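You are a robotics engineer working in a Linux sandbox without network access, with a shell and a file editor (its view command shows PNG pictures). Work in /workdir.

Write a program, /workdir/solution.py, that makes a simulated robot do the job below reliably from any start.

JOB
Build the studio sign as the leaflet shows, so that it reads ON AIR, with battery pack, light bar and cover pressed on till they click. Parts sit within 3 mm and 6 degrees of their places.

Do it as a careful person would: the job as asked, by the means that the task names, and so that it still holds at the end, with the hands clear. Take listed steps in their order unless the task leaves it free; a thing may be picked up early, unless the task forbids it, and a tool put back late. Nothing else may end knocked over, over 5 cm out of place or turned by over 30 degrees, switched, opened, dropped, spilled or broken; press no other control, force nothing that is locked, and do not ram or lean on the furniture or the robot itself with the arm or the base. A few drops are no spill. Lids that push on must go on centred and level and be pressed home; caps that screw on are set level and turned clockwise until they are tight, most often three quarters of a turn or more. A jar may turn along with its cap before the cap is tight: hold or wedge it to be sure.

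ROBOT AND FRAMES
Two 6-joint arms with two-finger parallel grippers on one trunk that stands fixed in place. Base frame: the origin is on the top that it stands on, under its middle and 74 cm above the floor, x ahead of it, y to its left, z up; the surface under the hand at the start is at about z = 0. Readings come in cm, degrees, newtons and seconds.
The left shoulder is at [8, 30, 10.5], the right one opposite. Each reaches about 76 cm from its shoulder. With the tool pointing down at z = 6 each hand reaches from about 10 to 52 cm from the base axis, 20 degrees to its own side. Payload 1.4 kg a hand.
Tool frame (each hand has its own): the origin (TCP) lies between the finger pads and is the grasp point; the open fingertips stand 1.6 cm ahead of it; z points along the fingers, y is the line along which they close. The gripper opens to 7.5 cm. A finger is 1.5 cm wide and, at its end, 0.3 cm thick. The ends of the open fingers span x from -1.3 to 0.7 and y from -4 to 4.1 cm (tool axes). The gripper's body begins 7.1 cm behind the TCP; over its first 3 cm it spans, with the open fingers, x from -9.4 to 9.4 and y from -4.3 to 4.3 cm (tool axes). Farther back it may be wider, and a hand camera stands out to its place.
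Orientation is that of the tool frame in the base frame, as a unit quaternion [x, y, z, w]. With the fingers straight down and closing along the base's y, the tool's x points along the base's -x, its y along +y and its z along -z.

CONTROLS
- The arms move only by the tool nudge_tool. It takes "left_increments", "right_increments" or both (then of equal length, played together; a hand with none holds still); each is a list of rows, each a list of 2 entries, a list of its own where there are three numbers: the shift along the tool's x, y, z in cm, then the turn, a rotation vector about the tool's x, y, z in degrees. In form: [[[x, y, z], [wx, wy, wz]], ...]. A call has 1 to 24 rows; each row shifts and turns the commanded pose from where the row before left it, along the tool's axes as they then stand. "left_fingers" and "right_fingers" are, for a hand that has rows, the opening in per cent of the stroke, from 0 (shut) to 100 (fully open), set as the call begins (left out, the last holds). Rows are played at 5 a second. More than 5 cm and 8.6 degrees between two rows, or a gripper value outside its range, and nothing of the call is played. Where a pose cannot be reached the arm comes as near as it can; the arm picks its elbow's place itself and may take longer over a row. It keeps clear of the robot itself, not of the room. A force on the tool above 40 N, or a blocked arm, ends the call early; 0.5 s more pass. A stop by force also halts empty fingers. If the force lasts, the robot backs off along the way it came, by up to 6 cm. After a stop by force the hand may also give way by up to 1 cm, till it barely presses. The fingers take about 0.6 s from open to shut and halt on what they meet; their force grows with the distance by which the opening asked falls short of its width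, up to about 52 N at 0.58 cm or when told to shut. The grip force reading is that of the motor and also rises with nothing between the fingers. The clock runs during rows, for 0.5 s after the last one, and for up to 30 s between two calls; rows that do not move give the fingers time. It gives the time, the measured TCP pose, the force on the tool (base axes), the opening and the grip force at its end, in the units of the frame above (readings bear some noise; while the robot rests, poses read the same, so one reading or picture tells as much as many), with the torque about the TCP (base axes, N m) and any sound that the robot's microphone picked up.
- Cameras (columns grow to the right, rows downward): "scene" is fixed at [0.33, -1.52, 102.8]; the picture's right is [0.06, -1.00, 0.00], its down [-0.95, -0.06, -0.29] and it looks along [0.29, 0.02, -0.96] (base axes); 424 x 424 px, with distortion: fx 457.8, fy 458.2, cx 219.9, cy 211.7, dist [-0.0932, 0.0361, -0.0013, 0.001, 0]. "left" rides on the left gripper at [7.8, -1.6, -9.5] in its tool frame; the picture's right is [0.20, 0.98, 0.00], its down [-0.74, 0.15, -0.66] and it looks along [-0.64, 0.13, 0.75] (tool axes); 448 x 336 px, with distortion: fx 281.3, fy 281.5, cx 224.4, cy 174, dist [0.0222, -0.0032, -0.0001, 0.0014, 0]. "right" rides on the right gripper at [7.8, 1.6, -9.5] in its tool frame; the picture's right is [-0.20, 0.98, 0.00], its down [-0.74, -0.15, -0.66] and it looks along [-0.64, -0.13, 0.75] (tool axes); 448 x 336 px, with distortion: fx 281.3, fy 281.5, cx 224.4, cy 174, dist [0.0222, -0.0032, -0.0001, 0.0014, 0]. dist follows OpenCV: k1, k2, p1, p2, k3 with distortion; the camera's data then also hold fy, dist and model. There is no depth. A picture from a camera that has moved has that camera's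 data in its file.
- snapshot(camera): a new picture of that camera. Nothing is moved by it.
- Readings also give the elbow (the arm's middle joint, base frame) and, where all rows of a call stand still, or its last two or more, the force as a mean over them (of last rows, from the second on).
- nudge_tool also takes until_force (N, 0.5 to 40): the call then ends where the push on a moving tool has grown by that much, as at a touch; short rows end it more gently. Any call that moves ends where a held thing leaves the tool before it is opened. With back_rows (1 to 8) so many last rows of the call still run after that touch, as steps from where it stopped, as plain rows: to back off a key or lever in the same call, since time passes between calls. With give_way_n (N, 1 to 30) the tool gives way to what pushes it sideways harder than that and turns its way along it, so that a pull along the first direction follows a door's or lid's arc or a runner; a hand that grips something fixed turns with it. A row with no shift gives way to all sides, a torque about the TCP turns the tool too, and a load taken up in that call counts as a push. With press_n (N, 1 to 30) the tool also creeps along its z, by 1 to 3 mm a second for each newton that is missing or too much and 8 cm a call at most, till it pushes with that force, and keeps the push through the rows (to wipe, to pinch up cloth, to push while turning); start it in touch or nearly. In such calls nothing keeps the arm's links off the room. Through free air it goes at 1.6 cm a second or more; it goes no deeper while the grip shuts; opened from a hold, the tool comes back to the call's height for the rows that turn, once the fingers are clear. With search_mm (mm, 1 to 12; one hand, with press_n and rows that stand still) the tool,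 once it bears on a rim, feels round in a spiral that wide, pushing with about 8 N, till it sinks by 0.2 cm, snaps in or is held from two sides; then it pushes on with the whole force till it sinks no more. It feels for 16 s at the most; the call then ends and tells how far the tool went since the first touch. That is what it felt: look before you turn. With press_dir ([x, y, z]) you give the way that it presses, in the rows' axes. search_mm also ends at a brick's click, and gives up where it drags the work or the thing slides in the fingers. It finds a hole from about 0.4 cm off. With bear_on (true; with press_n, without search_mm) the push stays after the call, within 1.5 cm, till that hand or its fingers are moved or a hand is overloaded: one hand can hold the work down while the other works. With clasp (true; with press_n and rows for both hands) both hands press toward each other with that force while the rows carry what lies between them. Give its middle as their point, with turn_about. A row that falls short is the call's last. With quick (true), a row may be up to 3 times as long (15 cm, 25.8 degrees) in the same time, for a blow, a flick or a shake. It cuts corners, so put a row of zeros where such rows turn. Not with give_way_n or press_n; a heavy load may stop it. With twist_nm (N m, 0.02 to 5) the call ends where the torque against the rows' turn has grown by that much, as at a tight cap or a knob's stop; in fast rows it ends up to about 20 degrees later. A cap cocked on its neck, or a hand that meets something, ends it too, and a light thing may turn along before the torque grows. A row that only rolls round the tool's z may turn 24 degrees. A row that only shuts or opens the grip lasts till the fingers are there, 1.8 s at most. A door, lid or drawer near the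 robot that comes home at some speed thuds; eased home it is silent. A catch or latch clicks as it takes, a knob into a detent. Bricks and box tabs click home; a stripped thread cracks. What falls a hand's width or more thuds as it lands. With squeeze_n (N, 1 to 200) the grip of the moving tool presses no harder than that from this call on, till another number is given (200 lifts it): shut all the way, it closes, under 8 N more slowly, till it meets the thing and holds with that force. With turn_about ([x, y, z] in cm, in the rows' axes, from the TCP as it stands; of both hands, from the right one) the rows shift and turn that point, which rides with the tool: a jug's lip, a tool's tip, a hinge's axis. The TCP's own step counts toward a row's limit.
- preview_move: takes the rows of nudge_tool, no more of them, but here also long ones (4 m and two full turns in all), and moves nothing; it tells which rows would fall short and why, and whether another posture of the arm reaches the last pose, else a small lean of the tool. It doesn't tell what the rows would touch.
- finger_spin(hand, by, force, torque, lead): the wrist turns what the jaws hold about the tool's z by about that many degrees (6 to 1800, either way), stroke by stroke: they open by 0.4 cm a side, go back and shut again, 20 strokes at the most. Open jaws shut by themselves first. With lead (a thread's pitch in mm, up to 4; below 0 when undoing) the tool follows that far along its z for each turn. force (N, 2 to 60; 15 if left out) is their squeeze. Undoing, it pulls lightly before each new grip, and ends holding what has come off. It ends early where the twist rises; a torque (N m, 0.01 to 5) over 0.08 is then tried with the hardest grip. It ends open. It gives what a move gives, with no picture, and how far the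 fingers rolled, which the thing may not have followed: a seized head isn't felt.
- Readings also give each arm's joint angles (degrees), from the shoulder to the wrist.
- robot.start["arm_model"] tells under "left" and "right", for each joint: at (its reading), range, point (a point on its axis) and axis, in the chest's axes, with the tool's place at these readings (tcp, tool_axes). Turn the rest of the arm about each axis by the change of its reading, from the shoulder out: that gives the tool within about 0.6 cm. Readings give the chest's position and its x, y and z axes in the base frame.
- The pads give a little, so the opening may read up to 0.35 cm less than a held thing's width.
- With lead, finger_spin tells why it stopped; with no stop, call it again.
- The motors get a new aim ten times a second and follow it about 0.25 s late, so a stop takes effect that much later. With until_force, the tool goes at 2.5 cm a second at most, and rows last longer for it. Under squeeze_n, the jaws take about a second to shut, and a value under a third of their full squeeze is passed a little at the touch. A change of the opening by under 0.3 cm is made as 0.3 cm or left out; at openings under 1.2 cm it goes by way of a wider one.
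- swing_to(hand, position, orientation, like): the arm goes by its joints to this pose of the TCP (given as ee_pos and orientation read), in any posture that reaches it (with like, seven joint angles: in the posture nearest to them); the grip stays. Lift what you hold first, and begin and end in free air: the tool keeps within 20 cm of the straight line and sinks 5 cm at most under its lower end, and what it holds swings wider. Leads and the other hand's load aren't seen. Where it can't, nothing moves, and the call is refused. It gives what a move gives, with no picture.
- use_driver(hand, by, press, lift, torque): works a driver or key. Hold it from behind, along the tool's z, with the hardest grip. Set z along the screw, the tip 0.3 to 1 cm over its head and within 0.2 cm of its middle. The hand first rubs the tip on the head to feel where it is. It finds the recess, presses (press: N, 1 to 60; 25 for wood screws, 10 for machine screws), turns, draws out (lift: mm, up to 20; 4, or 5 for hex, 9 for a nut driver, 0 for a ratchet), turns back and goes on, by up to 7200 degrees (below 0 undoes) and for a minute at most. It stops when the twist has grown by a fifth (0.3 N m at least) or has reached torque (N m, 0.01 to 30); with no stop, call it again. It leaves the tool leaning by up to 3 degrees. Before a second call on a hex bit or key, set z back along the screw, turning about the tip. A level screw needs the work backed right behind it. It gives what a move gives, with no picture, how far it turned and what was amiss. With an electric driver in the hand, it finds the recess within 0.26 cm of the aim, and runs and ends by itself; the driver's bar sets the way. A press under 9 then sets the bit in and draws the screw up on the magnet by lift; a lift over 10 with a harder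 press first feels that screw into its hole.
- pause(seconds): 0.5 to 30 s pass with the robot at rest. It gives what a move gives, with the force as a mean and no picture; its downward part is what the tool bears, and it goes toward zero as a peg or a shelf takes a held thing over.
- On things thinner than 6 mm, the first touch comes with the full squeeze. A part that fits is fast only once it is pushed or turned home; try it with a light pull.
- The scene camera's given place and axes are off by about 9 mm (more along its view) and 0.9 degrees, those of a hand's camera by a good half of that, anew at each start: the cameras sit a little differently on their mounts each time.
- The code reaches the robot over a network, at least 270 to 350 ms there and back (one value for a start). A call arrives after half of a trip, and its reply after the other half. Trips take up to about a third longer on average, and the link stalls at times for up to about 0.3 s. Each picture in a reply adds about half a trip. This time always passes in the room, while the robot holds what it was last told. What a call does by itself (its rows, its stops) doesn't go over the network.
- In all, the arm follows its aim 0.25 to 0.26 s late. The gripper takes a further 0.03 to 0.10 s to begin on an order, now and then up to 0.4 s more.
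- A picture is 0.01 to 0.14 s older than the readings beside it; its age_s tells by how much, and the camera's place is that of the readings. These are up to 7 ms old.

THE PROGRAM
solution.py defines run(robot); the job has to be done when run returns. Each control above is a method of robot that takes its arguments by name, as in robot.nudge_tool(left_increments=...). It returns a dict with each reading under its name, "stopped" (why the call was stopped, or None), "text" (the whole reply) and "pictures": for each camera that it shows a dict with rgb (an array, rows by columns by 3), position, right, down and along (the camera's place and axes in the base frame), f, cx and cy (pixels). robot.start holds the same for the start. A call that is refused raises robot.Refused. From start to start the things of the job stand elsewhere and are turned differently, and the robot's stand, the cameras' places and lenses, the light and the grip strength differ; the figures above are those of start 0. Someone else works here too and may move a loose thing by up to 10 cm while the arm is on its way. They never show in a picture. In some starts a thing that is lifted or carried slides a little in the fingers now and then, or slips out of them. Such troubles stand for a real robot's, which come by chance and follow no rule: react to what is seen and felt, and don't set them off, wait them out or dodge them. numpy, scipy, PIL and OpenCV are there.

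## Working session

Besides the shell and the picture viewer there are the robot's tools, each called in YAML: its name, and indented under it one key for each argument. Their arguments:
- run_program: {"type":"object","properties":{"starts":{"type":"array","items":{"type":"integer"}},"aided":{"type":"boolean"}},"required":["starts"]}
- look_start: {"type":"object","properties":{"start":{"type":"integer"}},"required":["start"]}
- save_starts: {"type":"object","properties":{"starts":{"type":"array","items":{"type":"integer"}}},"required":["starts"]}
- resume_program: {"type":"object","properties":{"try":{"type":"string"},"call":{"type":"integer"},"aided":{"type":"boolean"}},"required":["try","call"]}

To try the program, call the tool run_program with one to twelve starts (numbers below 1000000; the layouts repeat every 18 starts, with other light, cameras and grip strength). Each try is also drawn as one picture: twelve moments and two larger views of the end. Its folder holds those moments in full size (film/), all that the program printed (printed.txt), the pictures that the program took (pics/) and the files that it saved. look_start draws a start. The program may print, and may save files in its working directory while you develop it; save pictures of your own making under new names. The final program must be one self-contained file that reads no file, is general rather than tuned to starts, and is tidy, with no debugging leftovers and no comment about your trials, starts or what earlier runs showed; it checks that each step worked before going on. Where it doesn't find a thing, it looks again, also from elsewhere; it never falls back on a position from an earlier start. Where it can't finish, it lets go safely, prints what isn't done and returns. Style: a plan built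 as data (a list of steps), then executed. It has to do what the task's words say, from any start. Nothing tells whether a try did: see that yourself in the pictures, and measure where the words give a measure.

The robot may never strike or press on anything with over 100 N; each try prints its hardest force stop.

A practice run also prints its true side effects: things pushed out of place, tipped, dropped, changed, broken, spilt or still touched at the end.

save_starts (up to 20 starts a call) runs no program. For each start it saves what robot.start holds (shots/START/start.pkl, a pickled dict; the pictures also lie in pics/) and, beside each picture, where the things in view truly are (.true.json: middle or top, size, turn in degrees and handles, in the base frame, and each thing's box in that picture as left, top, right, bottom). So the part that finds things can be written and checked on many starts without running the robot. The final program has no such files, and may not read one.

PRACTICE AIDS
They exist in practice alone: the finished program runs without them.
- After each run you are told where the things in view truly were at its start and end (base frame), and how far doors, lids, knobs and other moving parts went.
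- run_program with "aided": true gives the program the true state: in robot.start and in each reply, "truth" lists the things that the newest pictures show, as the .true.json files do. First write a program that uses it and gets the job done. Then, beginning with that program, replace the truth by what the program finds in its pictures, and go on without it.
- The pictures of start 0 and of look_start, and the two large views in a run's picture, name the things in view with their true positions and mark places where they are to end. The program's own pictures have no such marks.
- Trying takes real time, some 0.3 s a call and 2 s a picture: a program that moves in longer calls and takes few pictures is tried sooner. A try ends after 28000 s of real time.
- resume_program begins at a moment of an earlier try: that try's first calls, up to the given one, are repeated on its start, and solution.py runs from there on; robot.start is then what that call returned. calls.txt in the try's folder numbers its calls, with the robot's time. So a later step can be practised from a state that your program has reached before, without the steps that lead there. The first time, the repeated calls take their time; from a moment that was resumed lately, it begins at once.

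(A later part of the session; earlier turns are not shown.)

View /workdir/runs/042_start317/film.png

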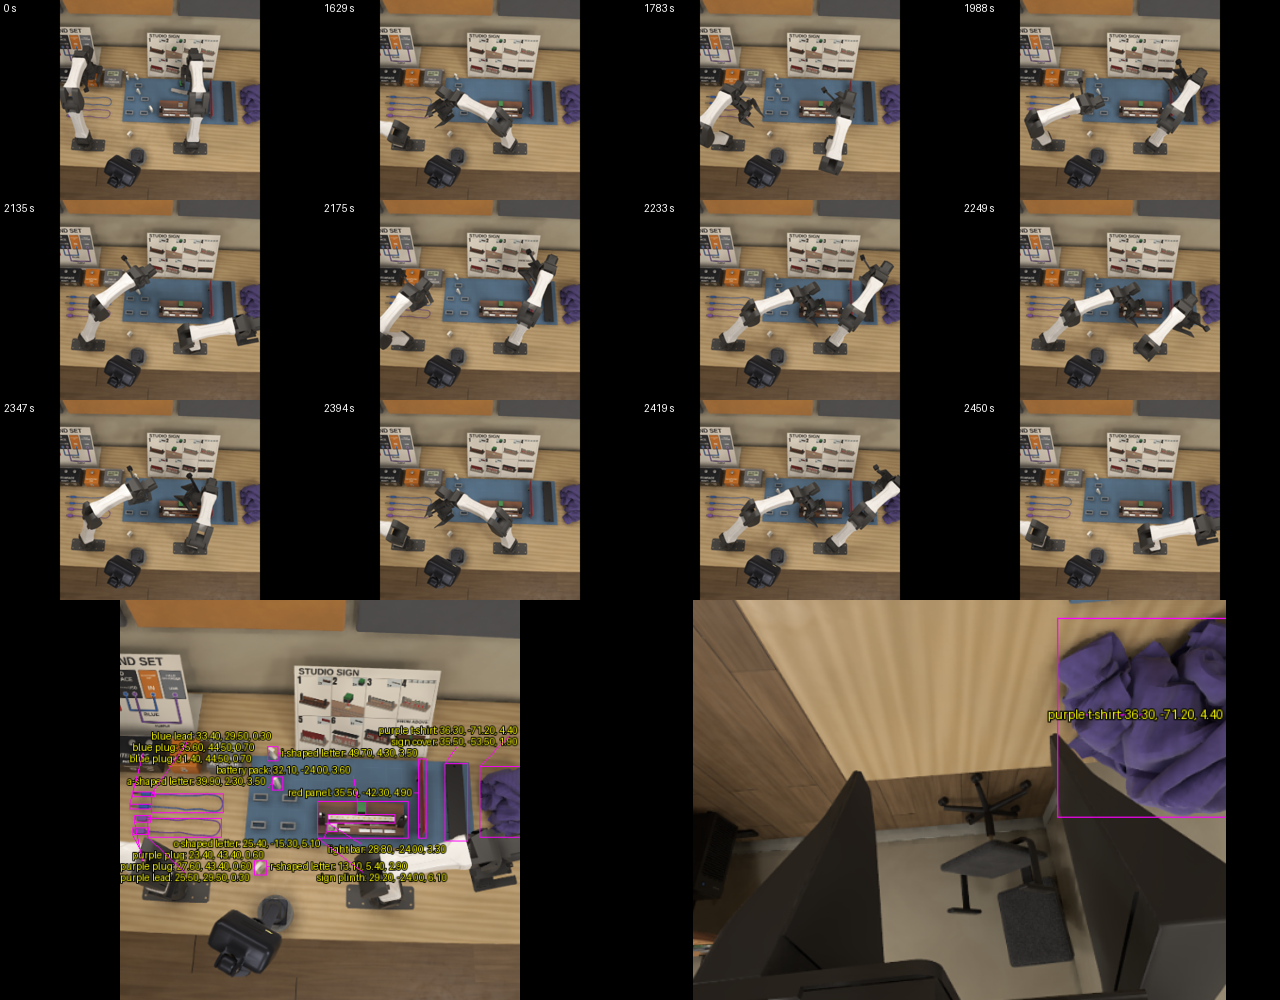

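```bash
cd /workdir; wc -l src/*.py; ls; ls runs | tail -20
```

```text
   161 src/a_kin.py
   107 src/b_shapes.py
   204 src/c_models.py
   297 src/d_view.py
    62 src/e_hand.py
   163 src/f_space.py
   246 src/g_arm.py
   156 src/h_world.py
   226 src/i_eyes.py
   235 src/j_plan.py
   348 src/k_find.py
   169 src/l_skills.py
   233 src/m_seat.py
   130 src/n_job.py
  2737 total
dev
pics
runs
shots
solution.py
src
src_bak_0730
src_bak_0830
src_bak_1010
src_bak_1035
src_bak_1230
src_bak_1400
src_bak_1415
start0
v
041_start302
041_start303
041_start304
041_start305
041_start306
041_start307
041_start308
041_start309
042_start300
042_start302
042_start310
042_start311
042_start312
042_start313
042_start314
042_start315
042_start316
042_start317
042_start318
042_start319
```

```bash
cd /workdir; cat src/a_kin.py src/b_shapes.py src/c_models.py
```

```text
import contextlib
import copy
import math

import cv2
import numpy as np
from scipy import ndimage
from scipy.spatial import ConvexHull
from scipy.spatial.distance import cdist
from scipy.spatial.transform import Rotation

# ---------------------------------------------------------------- geometry (cm, degrees)

X, Y, Z = np.eye(3)


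def unit(v):
    v = np.asarray(v, float)
    return v / np.linalg.norm(v)


def rot(axis, degrees):
    return cv2.Rodrigues(unit(axis) * math.radians(degrees))[0]


def rotvec(R):
    """Rotation vector of a matrix, in degrees."""
    return np.degrees(Rotation.from_matrix(R).as_rotvec())


def from_rotvec(w):
    return cv2.Rodrigues(np.radians(np.asarray(w, float)))[0]


def pose(R=None, p=(0, 0, 0)):
    T = np.eye(4)
    if R is not None:
        T[:3, :3] = R
    T[:3, 3] = p
    return T


def shift(x, y=None, z=None):
    return pose(None, x if y is None else (x, y, z))


def inv(T):
    return pose(T[:3, :3].T, -T[:3, :3].T @ T[:3, 3])


def apply(T, points):
    return np.asarray(points, float) @ T[:3, :3].T + T[:3, 3]


def turn_at(R, point):
    return pose(R, point - R @ point)


def twist(step, pivot):
    """The motion (base frame) that shifts by step[:3] and turns by step[3:] about pivot."""
    return shift(step[:3]) @ turn_at(from_rotvec(step[3:]), np.asarray(pivot, float))


def untwist(motion, pivot):
    return np.append(apply(motion, pivot) - pivot, rotvec(motion[:3, :3]))


def gap(A, B):
    """Distance and angle between two poses."""
    c = (np.trace(A[:3, :3].T @ B[:3, :3]) - 1) / 2
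    return np.linalg.norm(A[:3, 3] - B[:3, 3]), math.degrees(math.acos(min(1, max(-1, c))))


def blend(A, B, s):
    return pose(A[:3, :3] @ from_rotvec(s * rotvec(A[:3, :3].T @ B[:3, :3])), A[:3, 3] + s * (B[:3, 3] - A[:3, 3]))


def lattice(*axes):
    return np.stack(np.meshgrid(*axes, indexing="ij"), -1).reshape(-1, len(axes))


def tool_axes(along, closing):
    """Tool orientation from the direction of the fingers and the line along which they close."""
    z = unit(along)
    y = unit(closing - z * np.dot(closing, z))
    return np.column_stack([np.cross(y, z), y, z])


# ---------------------------------------------------------------- arm kinematics

DOWN = np.diag([-1.0, 1.0, -1.0])
SIDE = {"left": 1, "right": -1}
FOOT_X, FOOT_Y, SHOULDER_OUT, SHOULDER_Z = 6.0, 30.0, 2.0, 10.5
UPPER_ARM, FOREARM, FOREARM_BEND = 26.4, math.hypot(24.5, 6.0), math.atan2(6.0, 24.5)
WRIST_LINK, WRIST_TO_TCP = 7.4, np.array([4.4, 0.0, 16.63])
JOINT_LOW = np.array([-100, -55, 32, -80, 12, -118.0])
JOINT_HIGH = np.array([125, 100, 150, 88, 168, 118.0])


def spins(axis, radians):
    """Rotation matrices about one of the axes 0, 1, 2."""
    R = np.zeros(np.shape(radians) + (3, 3))
    i, j = (axis + 1) % 3, (axis + 2) % 3
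    R[..., axis, axis] = 1
    R[..., i, i] = R[..., j, j] = np.cos(radians)
    R[..., j, i] = np.sin(radians)
    R[..., i, j] = -R[..., j, i]
    return R


def forward(side, q):
    """TCP poses for rows of six joint angles, and the chain: shoulder, elbow, wrist pitch, wrist, wrist motor."""
    s = SIDE[side]
    q = np.radians(np.moveaxis(np.asarray(q, float), -1, 0))
    Rz = spins(2, -s * q[0])
    shoulder = np.array([FOOT_X, s * FOOT_Y, SHOULDER_Z]) + SHOULDER_OUT * Rz[..., 0]
    elbow = shoulder + UPPER_ARM * (Rz @ spins(1, q[1]))[..., 2]
    pitch = elbow + FOREARM * (Rz @ spins(1, q[1] + q[2] - np.pi / 2 - FOREARM_BEND))[..., 0]
    Rp = Rz @ spins(1, q[1] + q[2] + q[3] - np.pi)
    wrist = pitch - WRIST_LINK * Rp[..., 2]
    T = np.zeros(q[0].shape + (4, 4))
    T[..., :3, :3] = Rp @ spins(0, s * (q[4] - np.pi / 2)) @ spins(2, s * q[5]) @ DOWN
    T[..., :3, 3] = wrist + T[..., :3, :3] @ WRIST_TO_TCP
    T[..., 3, 3] = 1
    return T, np.stack([shoulder, elbow, pitch, wrist, wrist + 5 * Rp[..., 0]], -2)


def inverse(side, T):
    """Elbow-up joint angles for TCP poses; NaN where the arm is too short."""
    s = SIDE[side]
    R = T[..., :3, :3]
    w = T[..., :3, 3] - R @ WRIST_TO_TCP - (FOOT_X, s * FOOT_Y, SHOULDER_Z)
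    heading = np.arctan2(w[..., 1], w[..., 0])
    M = spins(2, -heading) @ R @ DOWN
    pitch = np.arctan2(M[..., 0, 2], M[..., 2, 2])
    r = np.hypot(w[..., 0], w[..., 1]) + WRIST_LINK * np.sin(pitch) - SHOULDER_OUT
    h = w[..., 2] + WRIST_LINK * np.cos(pitch)
    cosine = (r * r + h * h - UPPER_ARM ** 2 - FOREARM ** 2) / (2 * UPPER_ARM * FOREARM)
    bend = np.arccos(np.where(np.abs(cosine) < 1, cosine, np.nan))
    lift = np.arctan2(r, h) - np.arctan2(FOREARM * np.sin(bend), UPPER_ARM + FOREARM * cosine)
    elbow = bend + FOREARM_BEND
    return np.degrees(np.stack([-s * heading, lift, elbow, pitch + np.pi - lift - elbow,
                                np.pi / 2 - s * np.arcsin(np.clip(M[..., 1, 2], -1, 1)),
                                s * np.arctan2(M[..., 1, 0], M[..., 1, 1])], -1))


def wrist_radius(q):
    """How far out from the first joint's axis the wrist is."""
    lift, forearm, pitch = np.radians(np.moveaxis(np.cumsum(q[..., 1:4], -1), -1, 0))
    return SHOULDER_OUT + UPPER_ARM * np.sin(lift) + FOREARM * np.sin(forearm - FOREARM_BEND) + WRIST_LINK * np.sin(pitch)


def leeway(q):
    """Degrees left to the nearest limit of the postures that are used; negative beyond."""
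    return np.nan_to_num(np.minimum(np.minimum(q - JOINT_LOW, JOINT_HIGH - q).min(-1), 3 * (wrist_radius(q) - 9)), nan=-99)


def joint_jacobian(side, q):
    """Shift and turn of the TCP for one degree of each joint."""
    T = forward(side, np.vstack([q, q + 0.01 * np.eye(6)]))[0]
    return np.column_stack([untwist(A @ inv(T[0]), T[0, :3, 3]) for A in T[1:]]) / 0.01


# ---------------------------------------------------------------- solid models

def rect(x0, x1, y0, y1):
    return [(x0, y0), (x1, y0), (x1, y1), (x0, y1)]


def centred(x, y, wide, deep):
    return rect(x - wide / 2, x + wide / 2, y - deep / 2, y + deep / 2)


def oval(x, y, rx, ry, start=0, stop=360, n=16):
    angles = np.radians(np.linspace(start, stop, n, endpoint=abs(stop - start) < 360))
    return list(zip(x + rx * np.cos(angles), y + ry * np.sin(angles)))


class Prism:
    """An outline (first ring) with holes (further rings), drawn out along its own z."""

    def __init__(self, rings, z0, z1, frame=None, rims=(0, 1), uprights=True):
        self.z = (z0, z1)
        self.frame = np.eye(4) if frame is None else frame
        self.rims, self.uprights = rims, uprights
        self.rings = []
        for i, ring in enumerate(rings):
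            ring = np.array(ring, float)
            anticlockwise = cv2.contourArea(ring.astype(np.float32), True) > 0
            self.rings.append(ring if anticlockwise == (i == 0) else ring[::-1])
        self.a = np.vstack(self.rings)
        self.e = np.vstack([np.roll(r, -1, 0) - r for r in self.rings])
        self.low = np.append(self.a.min(0), z0)
        self.high = np.append(self.a.max(0), z1)

    def edges(self):
        """Every edge as start, end and the normals of the two faces that meet there."""
        found = []
        for ring in self.rings:
            after = np.roll(ring, -1, 0)
            normals = [unit((b[1] - a[1], a[0] - b[0], 0)) for a, b in zip(ring, after)]
            for i, (a, b) in enumerate(zip(ring, after)):
                found += [((*a, self.z[k]), (*b, self.z[k]), normals[i], Z * (2 * k - 1)) for k in self.rims]
                if self.uprights:
                    found.append(((*a, self.z[0]), (*a, self.z[1]), normals[i], normals[i - 1]))
        found = np.array(found, float).reshape(-1, 4, 3) @ self.frame[:3, :3].T
        found[:, :2] += self.frame[:3, 3]
        return found

    def cuts(self, starts, ends):
        """Which of the segments (body frame) pass through the solid."""
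        back = inv(self.frame)
        p = apply(back, starts)
        d = apply(back, ends) - p
        d = np.where(np.abs(d) < 1e-9, 1e-9, d)
        ta, tb = (self.low - p) / d, (self.high - p) / d
        t0 = np.maximum(np.minimum(ta, tb).max(1), 0)
        t1 = np.minimum(np.maximum(ta, tb).min(1), 1)
        hit = t0 < t1
        if hit.any():
            p, d, t0, t1 = p[hit, :2, None], d[hit, :2, None], t0[hit, None], t1[hit, None]
            wx, wy = self.a[:, 0] - p[:, 0], self.a[:, 1] - p[:, 1]
            det = d[:, 0] * self.e[:, 1] - d[:, 1] * self.e[:, 0] + 1e-15
            t = (wx * self.e[:, 1] - wy * self.e[:, 0]) / det
            s = (wx * d[:, 1] - wy * d[:, 0]) / det
            crossed = (s >= 0) & (s < 1)
            inside = (crossed & (t < t0 + 1e-6)).sum(1) % 2 == 1
            hit[hit] = inside | (crossed & (t >= t0 + 1e-6) & (t < t1 - 1e-6)).any(1)
        return hit


def block(x0, x1, y0, y1, z0, z1, **options):
    return Prism([rect(x0, x1, y0, y1)], z0, z1, **options)


class Shape:
    """A rigid thing made of prisms, with points sampled along its edges."""

    def __init__(self, prisms, step, marks=(), counts=None):
        self.prisms = prisms
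        edges = np.vstack([p.edges() for p in list(prisms) + list(marks)])
        span = edges[:, 1] - edges[:, 0]
        length = np.linalg.norm(span, axis=1)
        self.counts = np.maximum(1, np.round(length / step)).astype(int) if counts is None else counts
        which = np.repeat(np.arange(len(edges)), self.counts)
        along = np.concatenate([(np.arange(n) + 0.5) / n for n in self.counts])
        self.points = edges[which, 0] + along[:, None] * span[which]
        self.tangents = (span / length[:, None])[which]
        self.face_a, self.face_b = edges[which, 2], edges[which, 3]
        self.sharp = (self.face_a * self.face_b).sum(1) < 0.8
        self.edge = which
        self.low, self.high = edges[:, :2].min((0, 1)), edges[:, :2].max((0, 1))
        self.corners = np.array([(x, y, z) for x in (self.low[0], self.high[0])
                                 for y in (self.low[1], self.high[1]) for z in (self.low[2], self.high[2])])

    def cuts(self, starts, ends):
        hit = np.zeros(len(starts), bool)
        for prism in self.prisms:
            hit |= prism.cuts(starts, ends)
        return hit

    def hides(self, T, points, eye):
        """Which of the points (base frame) this shape, standing at T, hides from the eye."""
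        back = inv(T)
        points, eye = apply(back, points), apply(back, eye)
        ray = eye - points
        starts = points + 0.06 * ray / np.linalg.norm(ray, axis=1, keepdims=True)
        return self.cuts(starts, np.broadcast_to(eye, starts.shape))


# ---------------------------------------------------------------- the work board (its middle is the origin of the site)

BOARD_HALF, BOARD_TOP = (14.5, 35.0), 0.6
PLINTH_X, PLINTH_HALF, PLINTH_TOP, SLOT_FLOOR = -6.35, (5.15, 13.0), 3.2, 2.2
LETTER_X, PANEL_X, BAR_X, BATTERY_X = -10.125, -8.32, -6.715, -3.425
LETTER_Y = {"O": 8.7, "N": 4.9, "A": -1.1, "I": -4.9, "R": -8.7}
POST_TOP, PIN_Y, PIN_TOP = 10.82, 12.12, 11.62
SLOTS = ([centred(LETTER_X, y, 1.29, 3.39) for y in LETTER_Y.values()]
         + [centred(PANEL_X, 0, 0.52, 22.85), centred(BAR_X, 0, 1.52, 20.13), centred(BATTERY_X, 0, 3.33, 2.73)])
SOCKETS, SOCKET_TOP = ((-8.5, 22), (-8.5, 31), (0, 22), (0, 31), (8.5, 26.5)), 1.49


def site_shape():
    rim = centred(PLINTH_X, 0, 2 * PLINTH_HALF[0], 2 * PLINTH_HALF[1])
    prisms = [Prism([rim] + SLOTS, SLOT_FLOOR, PLINTH_TOP), Prism([rim], BOARD_TOP, SLOT_FLOOR, rims=()),
              Prism([centred(0, 0, 2 * BOARD_HALF[0], 2 * BOARD_HALF[1])], 0, BOARD_TOP)]
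    for s in (-1, 1):
        prisms.append(Prism([centred(PANEL_X, s * 12.11, 1.52, 1.38)], PLINTH_TOP, POST_TOP))
        prisms += [Prism([centred(PANEL_X + dx, s * 11.12, 0.5, 0.6)], PLINTH_TOP, POST_TOP) for dx in (-0.51, 0.51)]
        prisms.append(Prism([oval(PANEL_X, s * PIN_Y, 0.34, 0.34, n=12)], POST_TOP, PIN_TOP, rims=(1,)))
    prisms += [Prism([centred(x, y, 2.42, 4.62), centred(x, y, 1.38, 3.48)], BOARD_TOP, SOCKET_TOP) for x, y in SOCKETS]
    return Shape(prisms, 0.6)


SITE = site_shape()


# ---------------------------------------------------------------- the parts (origin: middle of the underside; x: length)

UPRIGHT, HALF_TURN = pose(rot(X, 90)), pose(rot(Z, 180))
FINGERTIP = np.array([-0.15, 0, 1.6])


class Grasp:
    """A way to hold a part: the tool's pose in the part's frame, the width between the pads and a cost."""

    def __init__(self, tip, along, closing, width, cost):
        self.T = pose(tool_axes(along, closing), tip) @ shift(-FINGERTIP)
        self.width, self.cost = width, cost

    def between_pads(self, hold):
        """The nearest pose of the part in the tool frame that the shut pads allow."""
        return inv(self.T @ twist(untwist(inv(hold @ self.T), FINGERTIP) * (1, 0, 1, 0, 1, 0), FINGERTIP))


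def fan(middle, depth, along, closing, width, cost, tilts=range(-45, 46, 15)):
    """Grasps that lean about their closing line, the fingertips reaching depth beyond middle."""
    found = []
    for sign in (-1, 1):
        for tilt in tilts:
            leaning = rot(sign * closing, tilt) @ along
            tip = np.array(middle, float) + depth * leaning - 0.6 * abs(math.sin(math.radians(tilt))) * along * (depth == 0)
            found.append(Grasp(tip, leaning, sign * closing, width, cost + ((tilt + 10) / 50) ** 2))
    return found


WHITE, GREEN, BLACK, RED, YELLOW = range(5)
ALL_SIDES = (Z, X, -X, Y, -Y, -Z)


def filling(shape, grain):
    """A lattice of points inside a shape."""
    points = lattice(*[np.linspace(a + 0.1, b - 0.1, math.ceil((b - a) / grain)) for a, b in zip(shape.low, shape.high)])
    return points[shape.cuts(points, points + 1e-3)]


def resting(shape, centre, up):
    """The pose in which a shape comes to rest on a level top with about that side up, its centre over the origin."""
    faces, down = ConvexHull(shape.points).equations, -up
    heights = -faces[:, :3] @ centre - faces[:, 3]
    for _ in range(3):
        face = (heights / np.maximum(faces[:, :3] @ down, 1e-6)).argmin()
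        down = faces[face, :3]
    return pose(tool_axes(-down, np.roll(up, 1)).T, heights[face] * Z) @ shift(-centre)


class Part:
    """A part of the sign: its model, how it may be held, where it belongs and where it is."""

    def __init__(self, name, shape, colour, sides, seat, entry, grasps, reversible=True, clicks=False):
        self.name, self.shape, self.colour, self.grasps, self.clicks = name, shape, colour, grasps, clicks
        self.long, self.on_pins = shape.high[0] > 5, entry == PIN_TOP
        self.symmetries = [np.eye(4), HALF_TURN][:1 + reversible]
        self.seats = [pose(rot(Z, -90), seat) @ symmetry for symmetry in self.symmetries]
        self.depth = entry - seat[2]
        self.tall = self.depth > 2
        self.needs_watching = self.tall or self.on_pins or name == "letter I"
        self.middle = (shape.low + shape.high) / 2
        self.face = Y if shape.high[2] > 5 else Z
        self.upside_down = turn_at(rot(X, 180), self.middle)
        self.boxes = [box(shape.low, shape.high)]
        self.balls = shell_balls(shape)
        self.grain = 0.4 if self.long else 0.2
        self.body = filling(shape, self.grain)
        self.paint = np.full(len(self.body), colour)
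        self.lamps = None
        self.pokes = fan(shape.high[2] * Z, 0, -Z, Y, 0, 0, (-15, 0, 15)) + fan(shape.high[2] * Z, 0, -Z, Y, 0, 3, (-30, 30, 45))
        self.rests = [resting(shape, self.body.mean(0), up) for up in sides]
        self.pose, self.last_pose, self.doubt, self.seated = None, None, None, False
        self.credit = 0

    def is_known(self):
        """Tells whether the part has been seen from close by, and clearly enough to tell it from all others."""
        return self.doubt is not None and self.credit >= 1

    def lose(self, last_pose):
        self.pose, self.last_pose, self.doubt, self.seated = None, last_pose, None, False

    def is_home(self):
        """Tells whether the part has been seen at its seat or, if it has a catch, standing on that."""
        return self.doubt is not None and self.apart(self.pose, self.seats[0]) < (0.55 if self.clicks else 0.4)

    def apart(self, A, B):
        """How far the corners of the part lie apart in two poses, its symmetry allowed for."""
        return min(np.linalg.norm(apply(A @ symmetry, self.shape.corners) - apply(B, self.shape.corners), axis=1).max()
                   for symmetry in self.symmetries)


def squarish(rx, low, high, power, n):
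    c, s = np.array(oval(0, 0, 1, 1, n=n)).T
    return list(zip(rx * np.sign(c) * np.abs(c) ** power, (low + high + (high - low) * np.sign(s) * np.abs(s) ** power) / 2))


def serif(height, side):
    return oval(0.72 * side, height, 0.36, 0.36, -90 * side, 180 - 90 * side, 5)


GLYPHS = {
    "O": [squarish(1.62, 1.05, 5.77, 0.74, 28), squarish(0.87, 1.76, 5.04, 0.68, 20)],
    "N": [[(-1.63, 1.15), (-0.87, 1.15), (-0.87, 4.34), (0.79, 1.15), (1.63, 1.15), (1.63, 5.77), (0.87, 5.77),
           (0.87, 2.6), (-0.78, 5.77), (-1.63, 5.77)]],
    "A": [[(-1.63, 1.15), (-0.85, 1.15), (-0.61, 2.04), (0.61, 2.04), (0.85, 1.15), (1.63, 1.15), (0.39, 5.77),
           (-0.39, 5.77)], [(-0.39, 2.82), (0.39, 2.82), (0, 4.39)]],
    "I": [serif(1.5, 1) + [(0.38, 1.86), (0.38, 5.04)] + serif(5.4, 1)
          + serif(5.4, -1) + [(-0.38, 5.04), (-0.38, 1.86)] + serif(1.5, -1)],
    "R": [[(-1.63, 1.15), (-0.88, 1.15), (-0.88, 2.91), (-0.22, 2.91), (0.79, 1.15), (1.65, 1.15), (0.6, 2.99)]
          + oval(0.16, 4.34, 1.36, 1.43, -54, 90, 9) + [(-1.63, 5.77)],
          [(-0.88, 3.67)] + oval(0.09, 4.36, 0.68, 0.69, -90, 90, 7) + [(-0.88, 5.05)]]}
GLYPH_WAISTS = {"O": (3.4, 3.25), "N": (3.4, 3.25), "R": (4.2, 3.2), "I": (5.0, 2.15)}


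def letter(name):
    shape = Shape([Prism(GLYPHS[name], -0.56, 0.56, UPRIGHT), block(-1.65, 1.65, -0.6, 0.6, 0, 1.15)], 0.25)
    grasps = fan((0, 0, 4.5), 1.4, -Z, Y, 1.15, 0, range(-60, 61, 15)) + fan((0, 0, 1.4), 0.2, Z, Y, 1.15, 2, (-30, 0, 30))
    for s in (-1, 1):
        grasps += fan((0, 0, 0.8), 0.1, s * X, Y, 1.15, 1) + fan((0, 0, 3.4), 0.4, s * X, Y, 1.15, 2)
        grasps += fan((0, 0.35 * s, 0.6), 0, s * Y, X, 3.3, 0.5)
        grasps += fan((-1.1 * (name == "N"), 0.35 * s, 2.9), 0, s * Y, Z, 5.8, 4, (-30, -15, 0, 15, 30))
    if name in GLYPH_WAISTS:
        height, width = GLYPH_WAISTS[name]
        grasps += fan((0, 0, height), 0.8, -Z, X, width, 2, range(-60, 61, 15))
        for s in (-1, 1):
            grasps += fan((0, 0.35 * s, height), 0, s * Y, X, width, 2, (-30, -15, 0, 15, 30))
    else:
        grasps += fan((0, 0, 0.25), 0, -Z, X, 3.3, 3)
    sides = {"O": (Z, X, Y), "A": (Z, X, Y), "I": (Z, X, Y, -Z), "N": ALL_SIDES, "R": ALL_SIDES[:5]}[name]
    return Part("letter " + name, shape, WHITE, sides, (LETTER_X, LETTER_Y[name], SLOT_FLOOR), PLINTH_TOP, grasps,
                reversible=name not in "NR")


def mark(ring, z):
    return Prism([ring], z - 0.01, z, rims=(1,), uprights=False)


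def battery_pack():
    shape = Shape([block(-1.3, 1.3, -1.6, 1.6, 0.25, 2.8), block(-1.1, 1.1, -1.4, 1.4, 0, 0.25, rims=(0,), uprights=False)],
                  0.25, [block(-1.3, 1.3, -1.6, 1.6, 0, 1.75, rims=(1,), uprights=False)])
    axes = ((X, 2.6), (Y, 3.2), (Z, 2.8))
    grasps = [grasp for along, _ in axes for s in (-1, 1) for closing, width in axes if closing is not along
              for grasp in fan((0, 0, 1.55), 0, s * along, closing, width, 0, range(-60, 61, 15))]
    part = Part("battery pack", shape, GREEN, (Z, X, Y, -Z), (BATTERY_X, 0, SLOT_FLOOR), PLINTH_TOP, grasps, clicks=True)
    part.paint[part.body[:, 2] < 1.75] = BLACK
    return part


LAMP_PITCH = 1.6


def light_bar():
    lamps = [mark(centred(x, 0, 0.55, 0.55), 2.2) for x in np.arange(-5.5, 6) * LAMP_PITCH]
    shape = Shape([block(-10, 10, -0.7, 0.7, 0, 2.2)], 0.4, lamps)
    grasps = []
    for x in (-6, -3, 0, 3, 6):
        grasps += fan((x, 0, 1.3), 0, -Z, Y, 1.4, abs(x) / 2) + fan((x, 0, 1.1), 0, Z, Y, 1.4, abs(x) / 2, (-30, 0, 30))
        for s in (-1, 1):
            grasps += fan((x, 0.45 * s, 1.1), 0, s * Y, Z, 2.2, abs(x) / 6)
    part = Part("light bar", shape, WHITE, (Z, Y), (BAR_X, 0, SLOT_FLOOR), PLINTH_TOP, grasps, clicks=True)
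    part.lamps = lattice(np.arange(-9.6, 9.7, 0.15), np.arange(-0.6, 0.7, 0.15), [2.2])
    return part


def red_panel():
    grasps = [grasp for x in (-6, -3, 0, 3, 6) for grasp in fan((x, 0, 6.2), 0, -Z, Y, 0.4, abs(x) / 3, range(-60, 61, 15))]
    shape = Shape([block(-11.35, 11.35, -0.2, 0.2, 0, 8.5)], 0.4)
    return Part("red panel", shape, RED, (Z, Y), (PANEL_X, 0, SLOT_FLOOR), POST_TOP, grasps)


def sign_cover():
    shape = Shape([block(-13, 13, -2.7, 2.7, 0, 0.9)], 0.4, [mark(oval(s * PIN_Y, 0, 0.42, 0.42, n=10), 0.9) for s in (-1, 1)])
    grasps = [grasp for x in (-6, -3, 0, 3, 6) for z, cost in ((-0.35, 0), (0.2, 2))
              for grasp in fan((x, 0, z), 0, -Z, Y, 5.4, cost + abs(x) / 2)]
    return Part("cover", shape, BLACK, (Z, Y), (PANEL_X, 0, POST_TOP), PIN_TOP, grasps, clicks=True)
```

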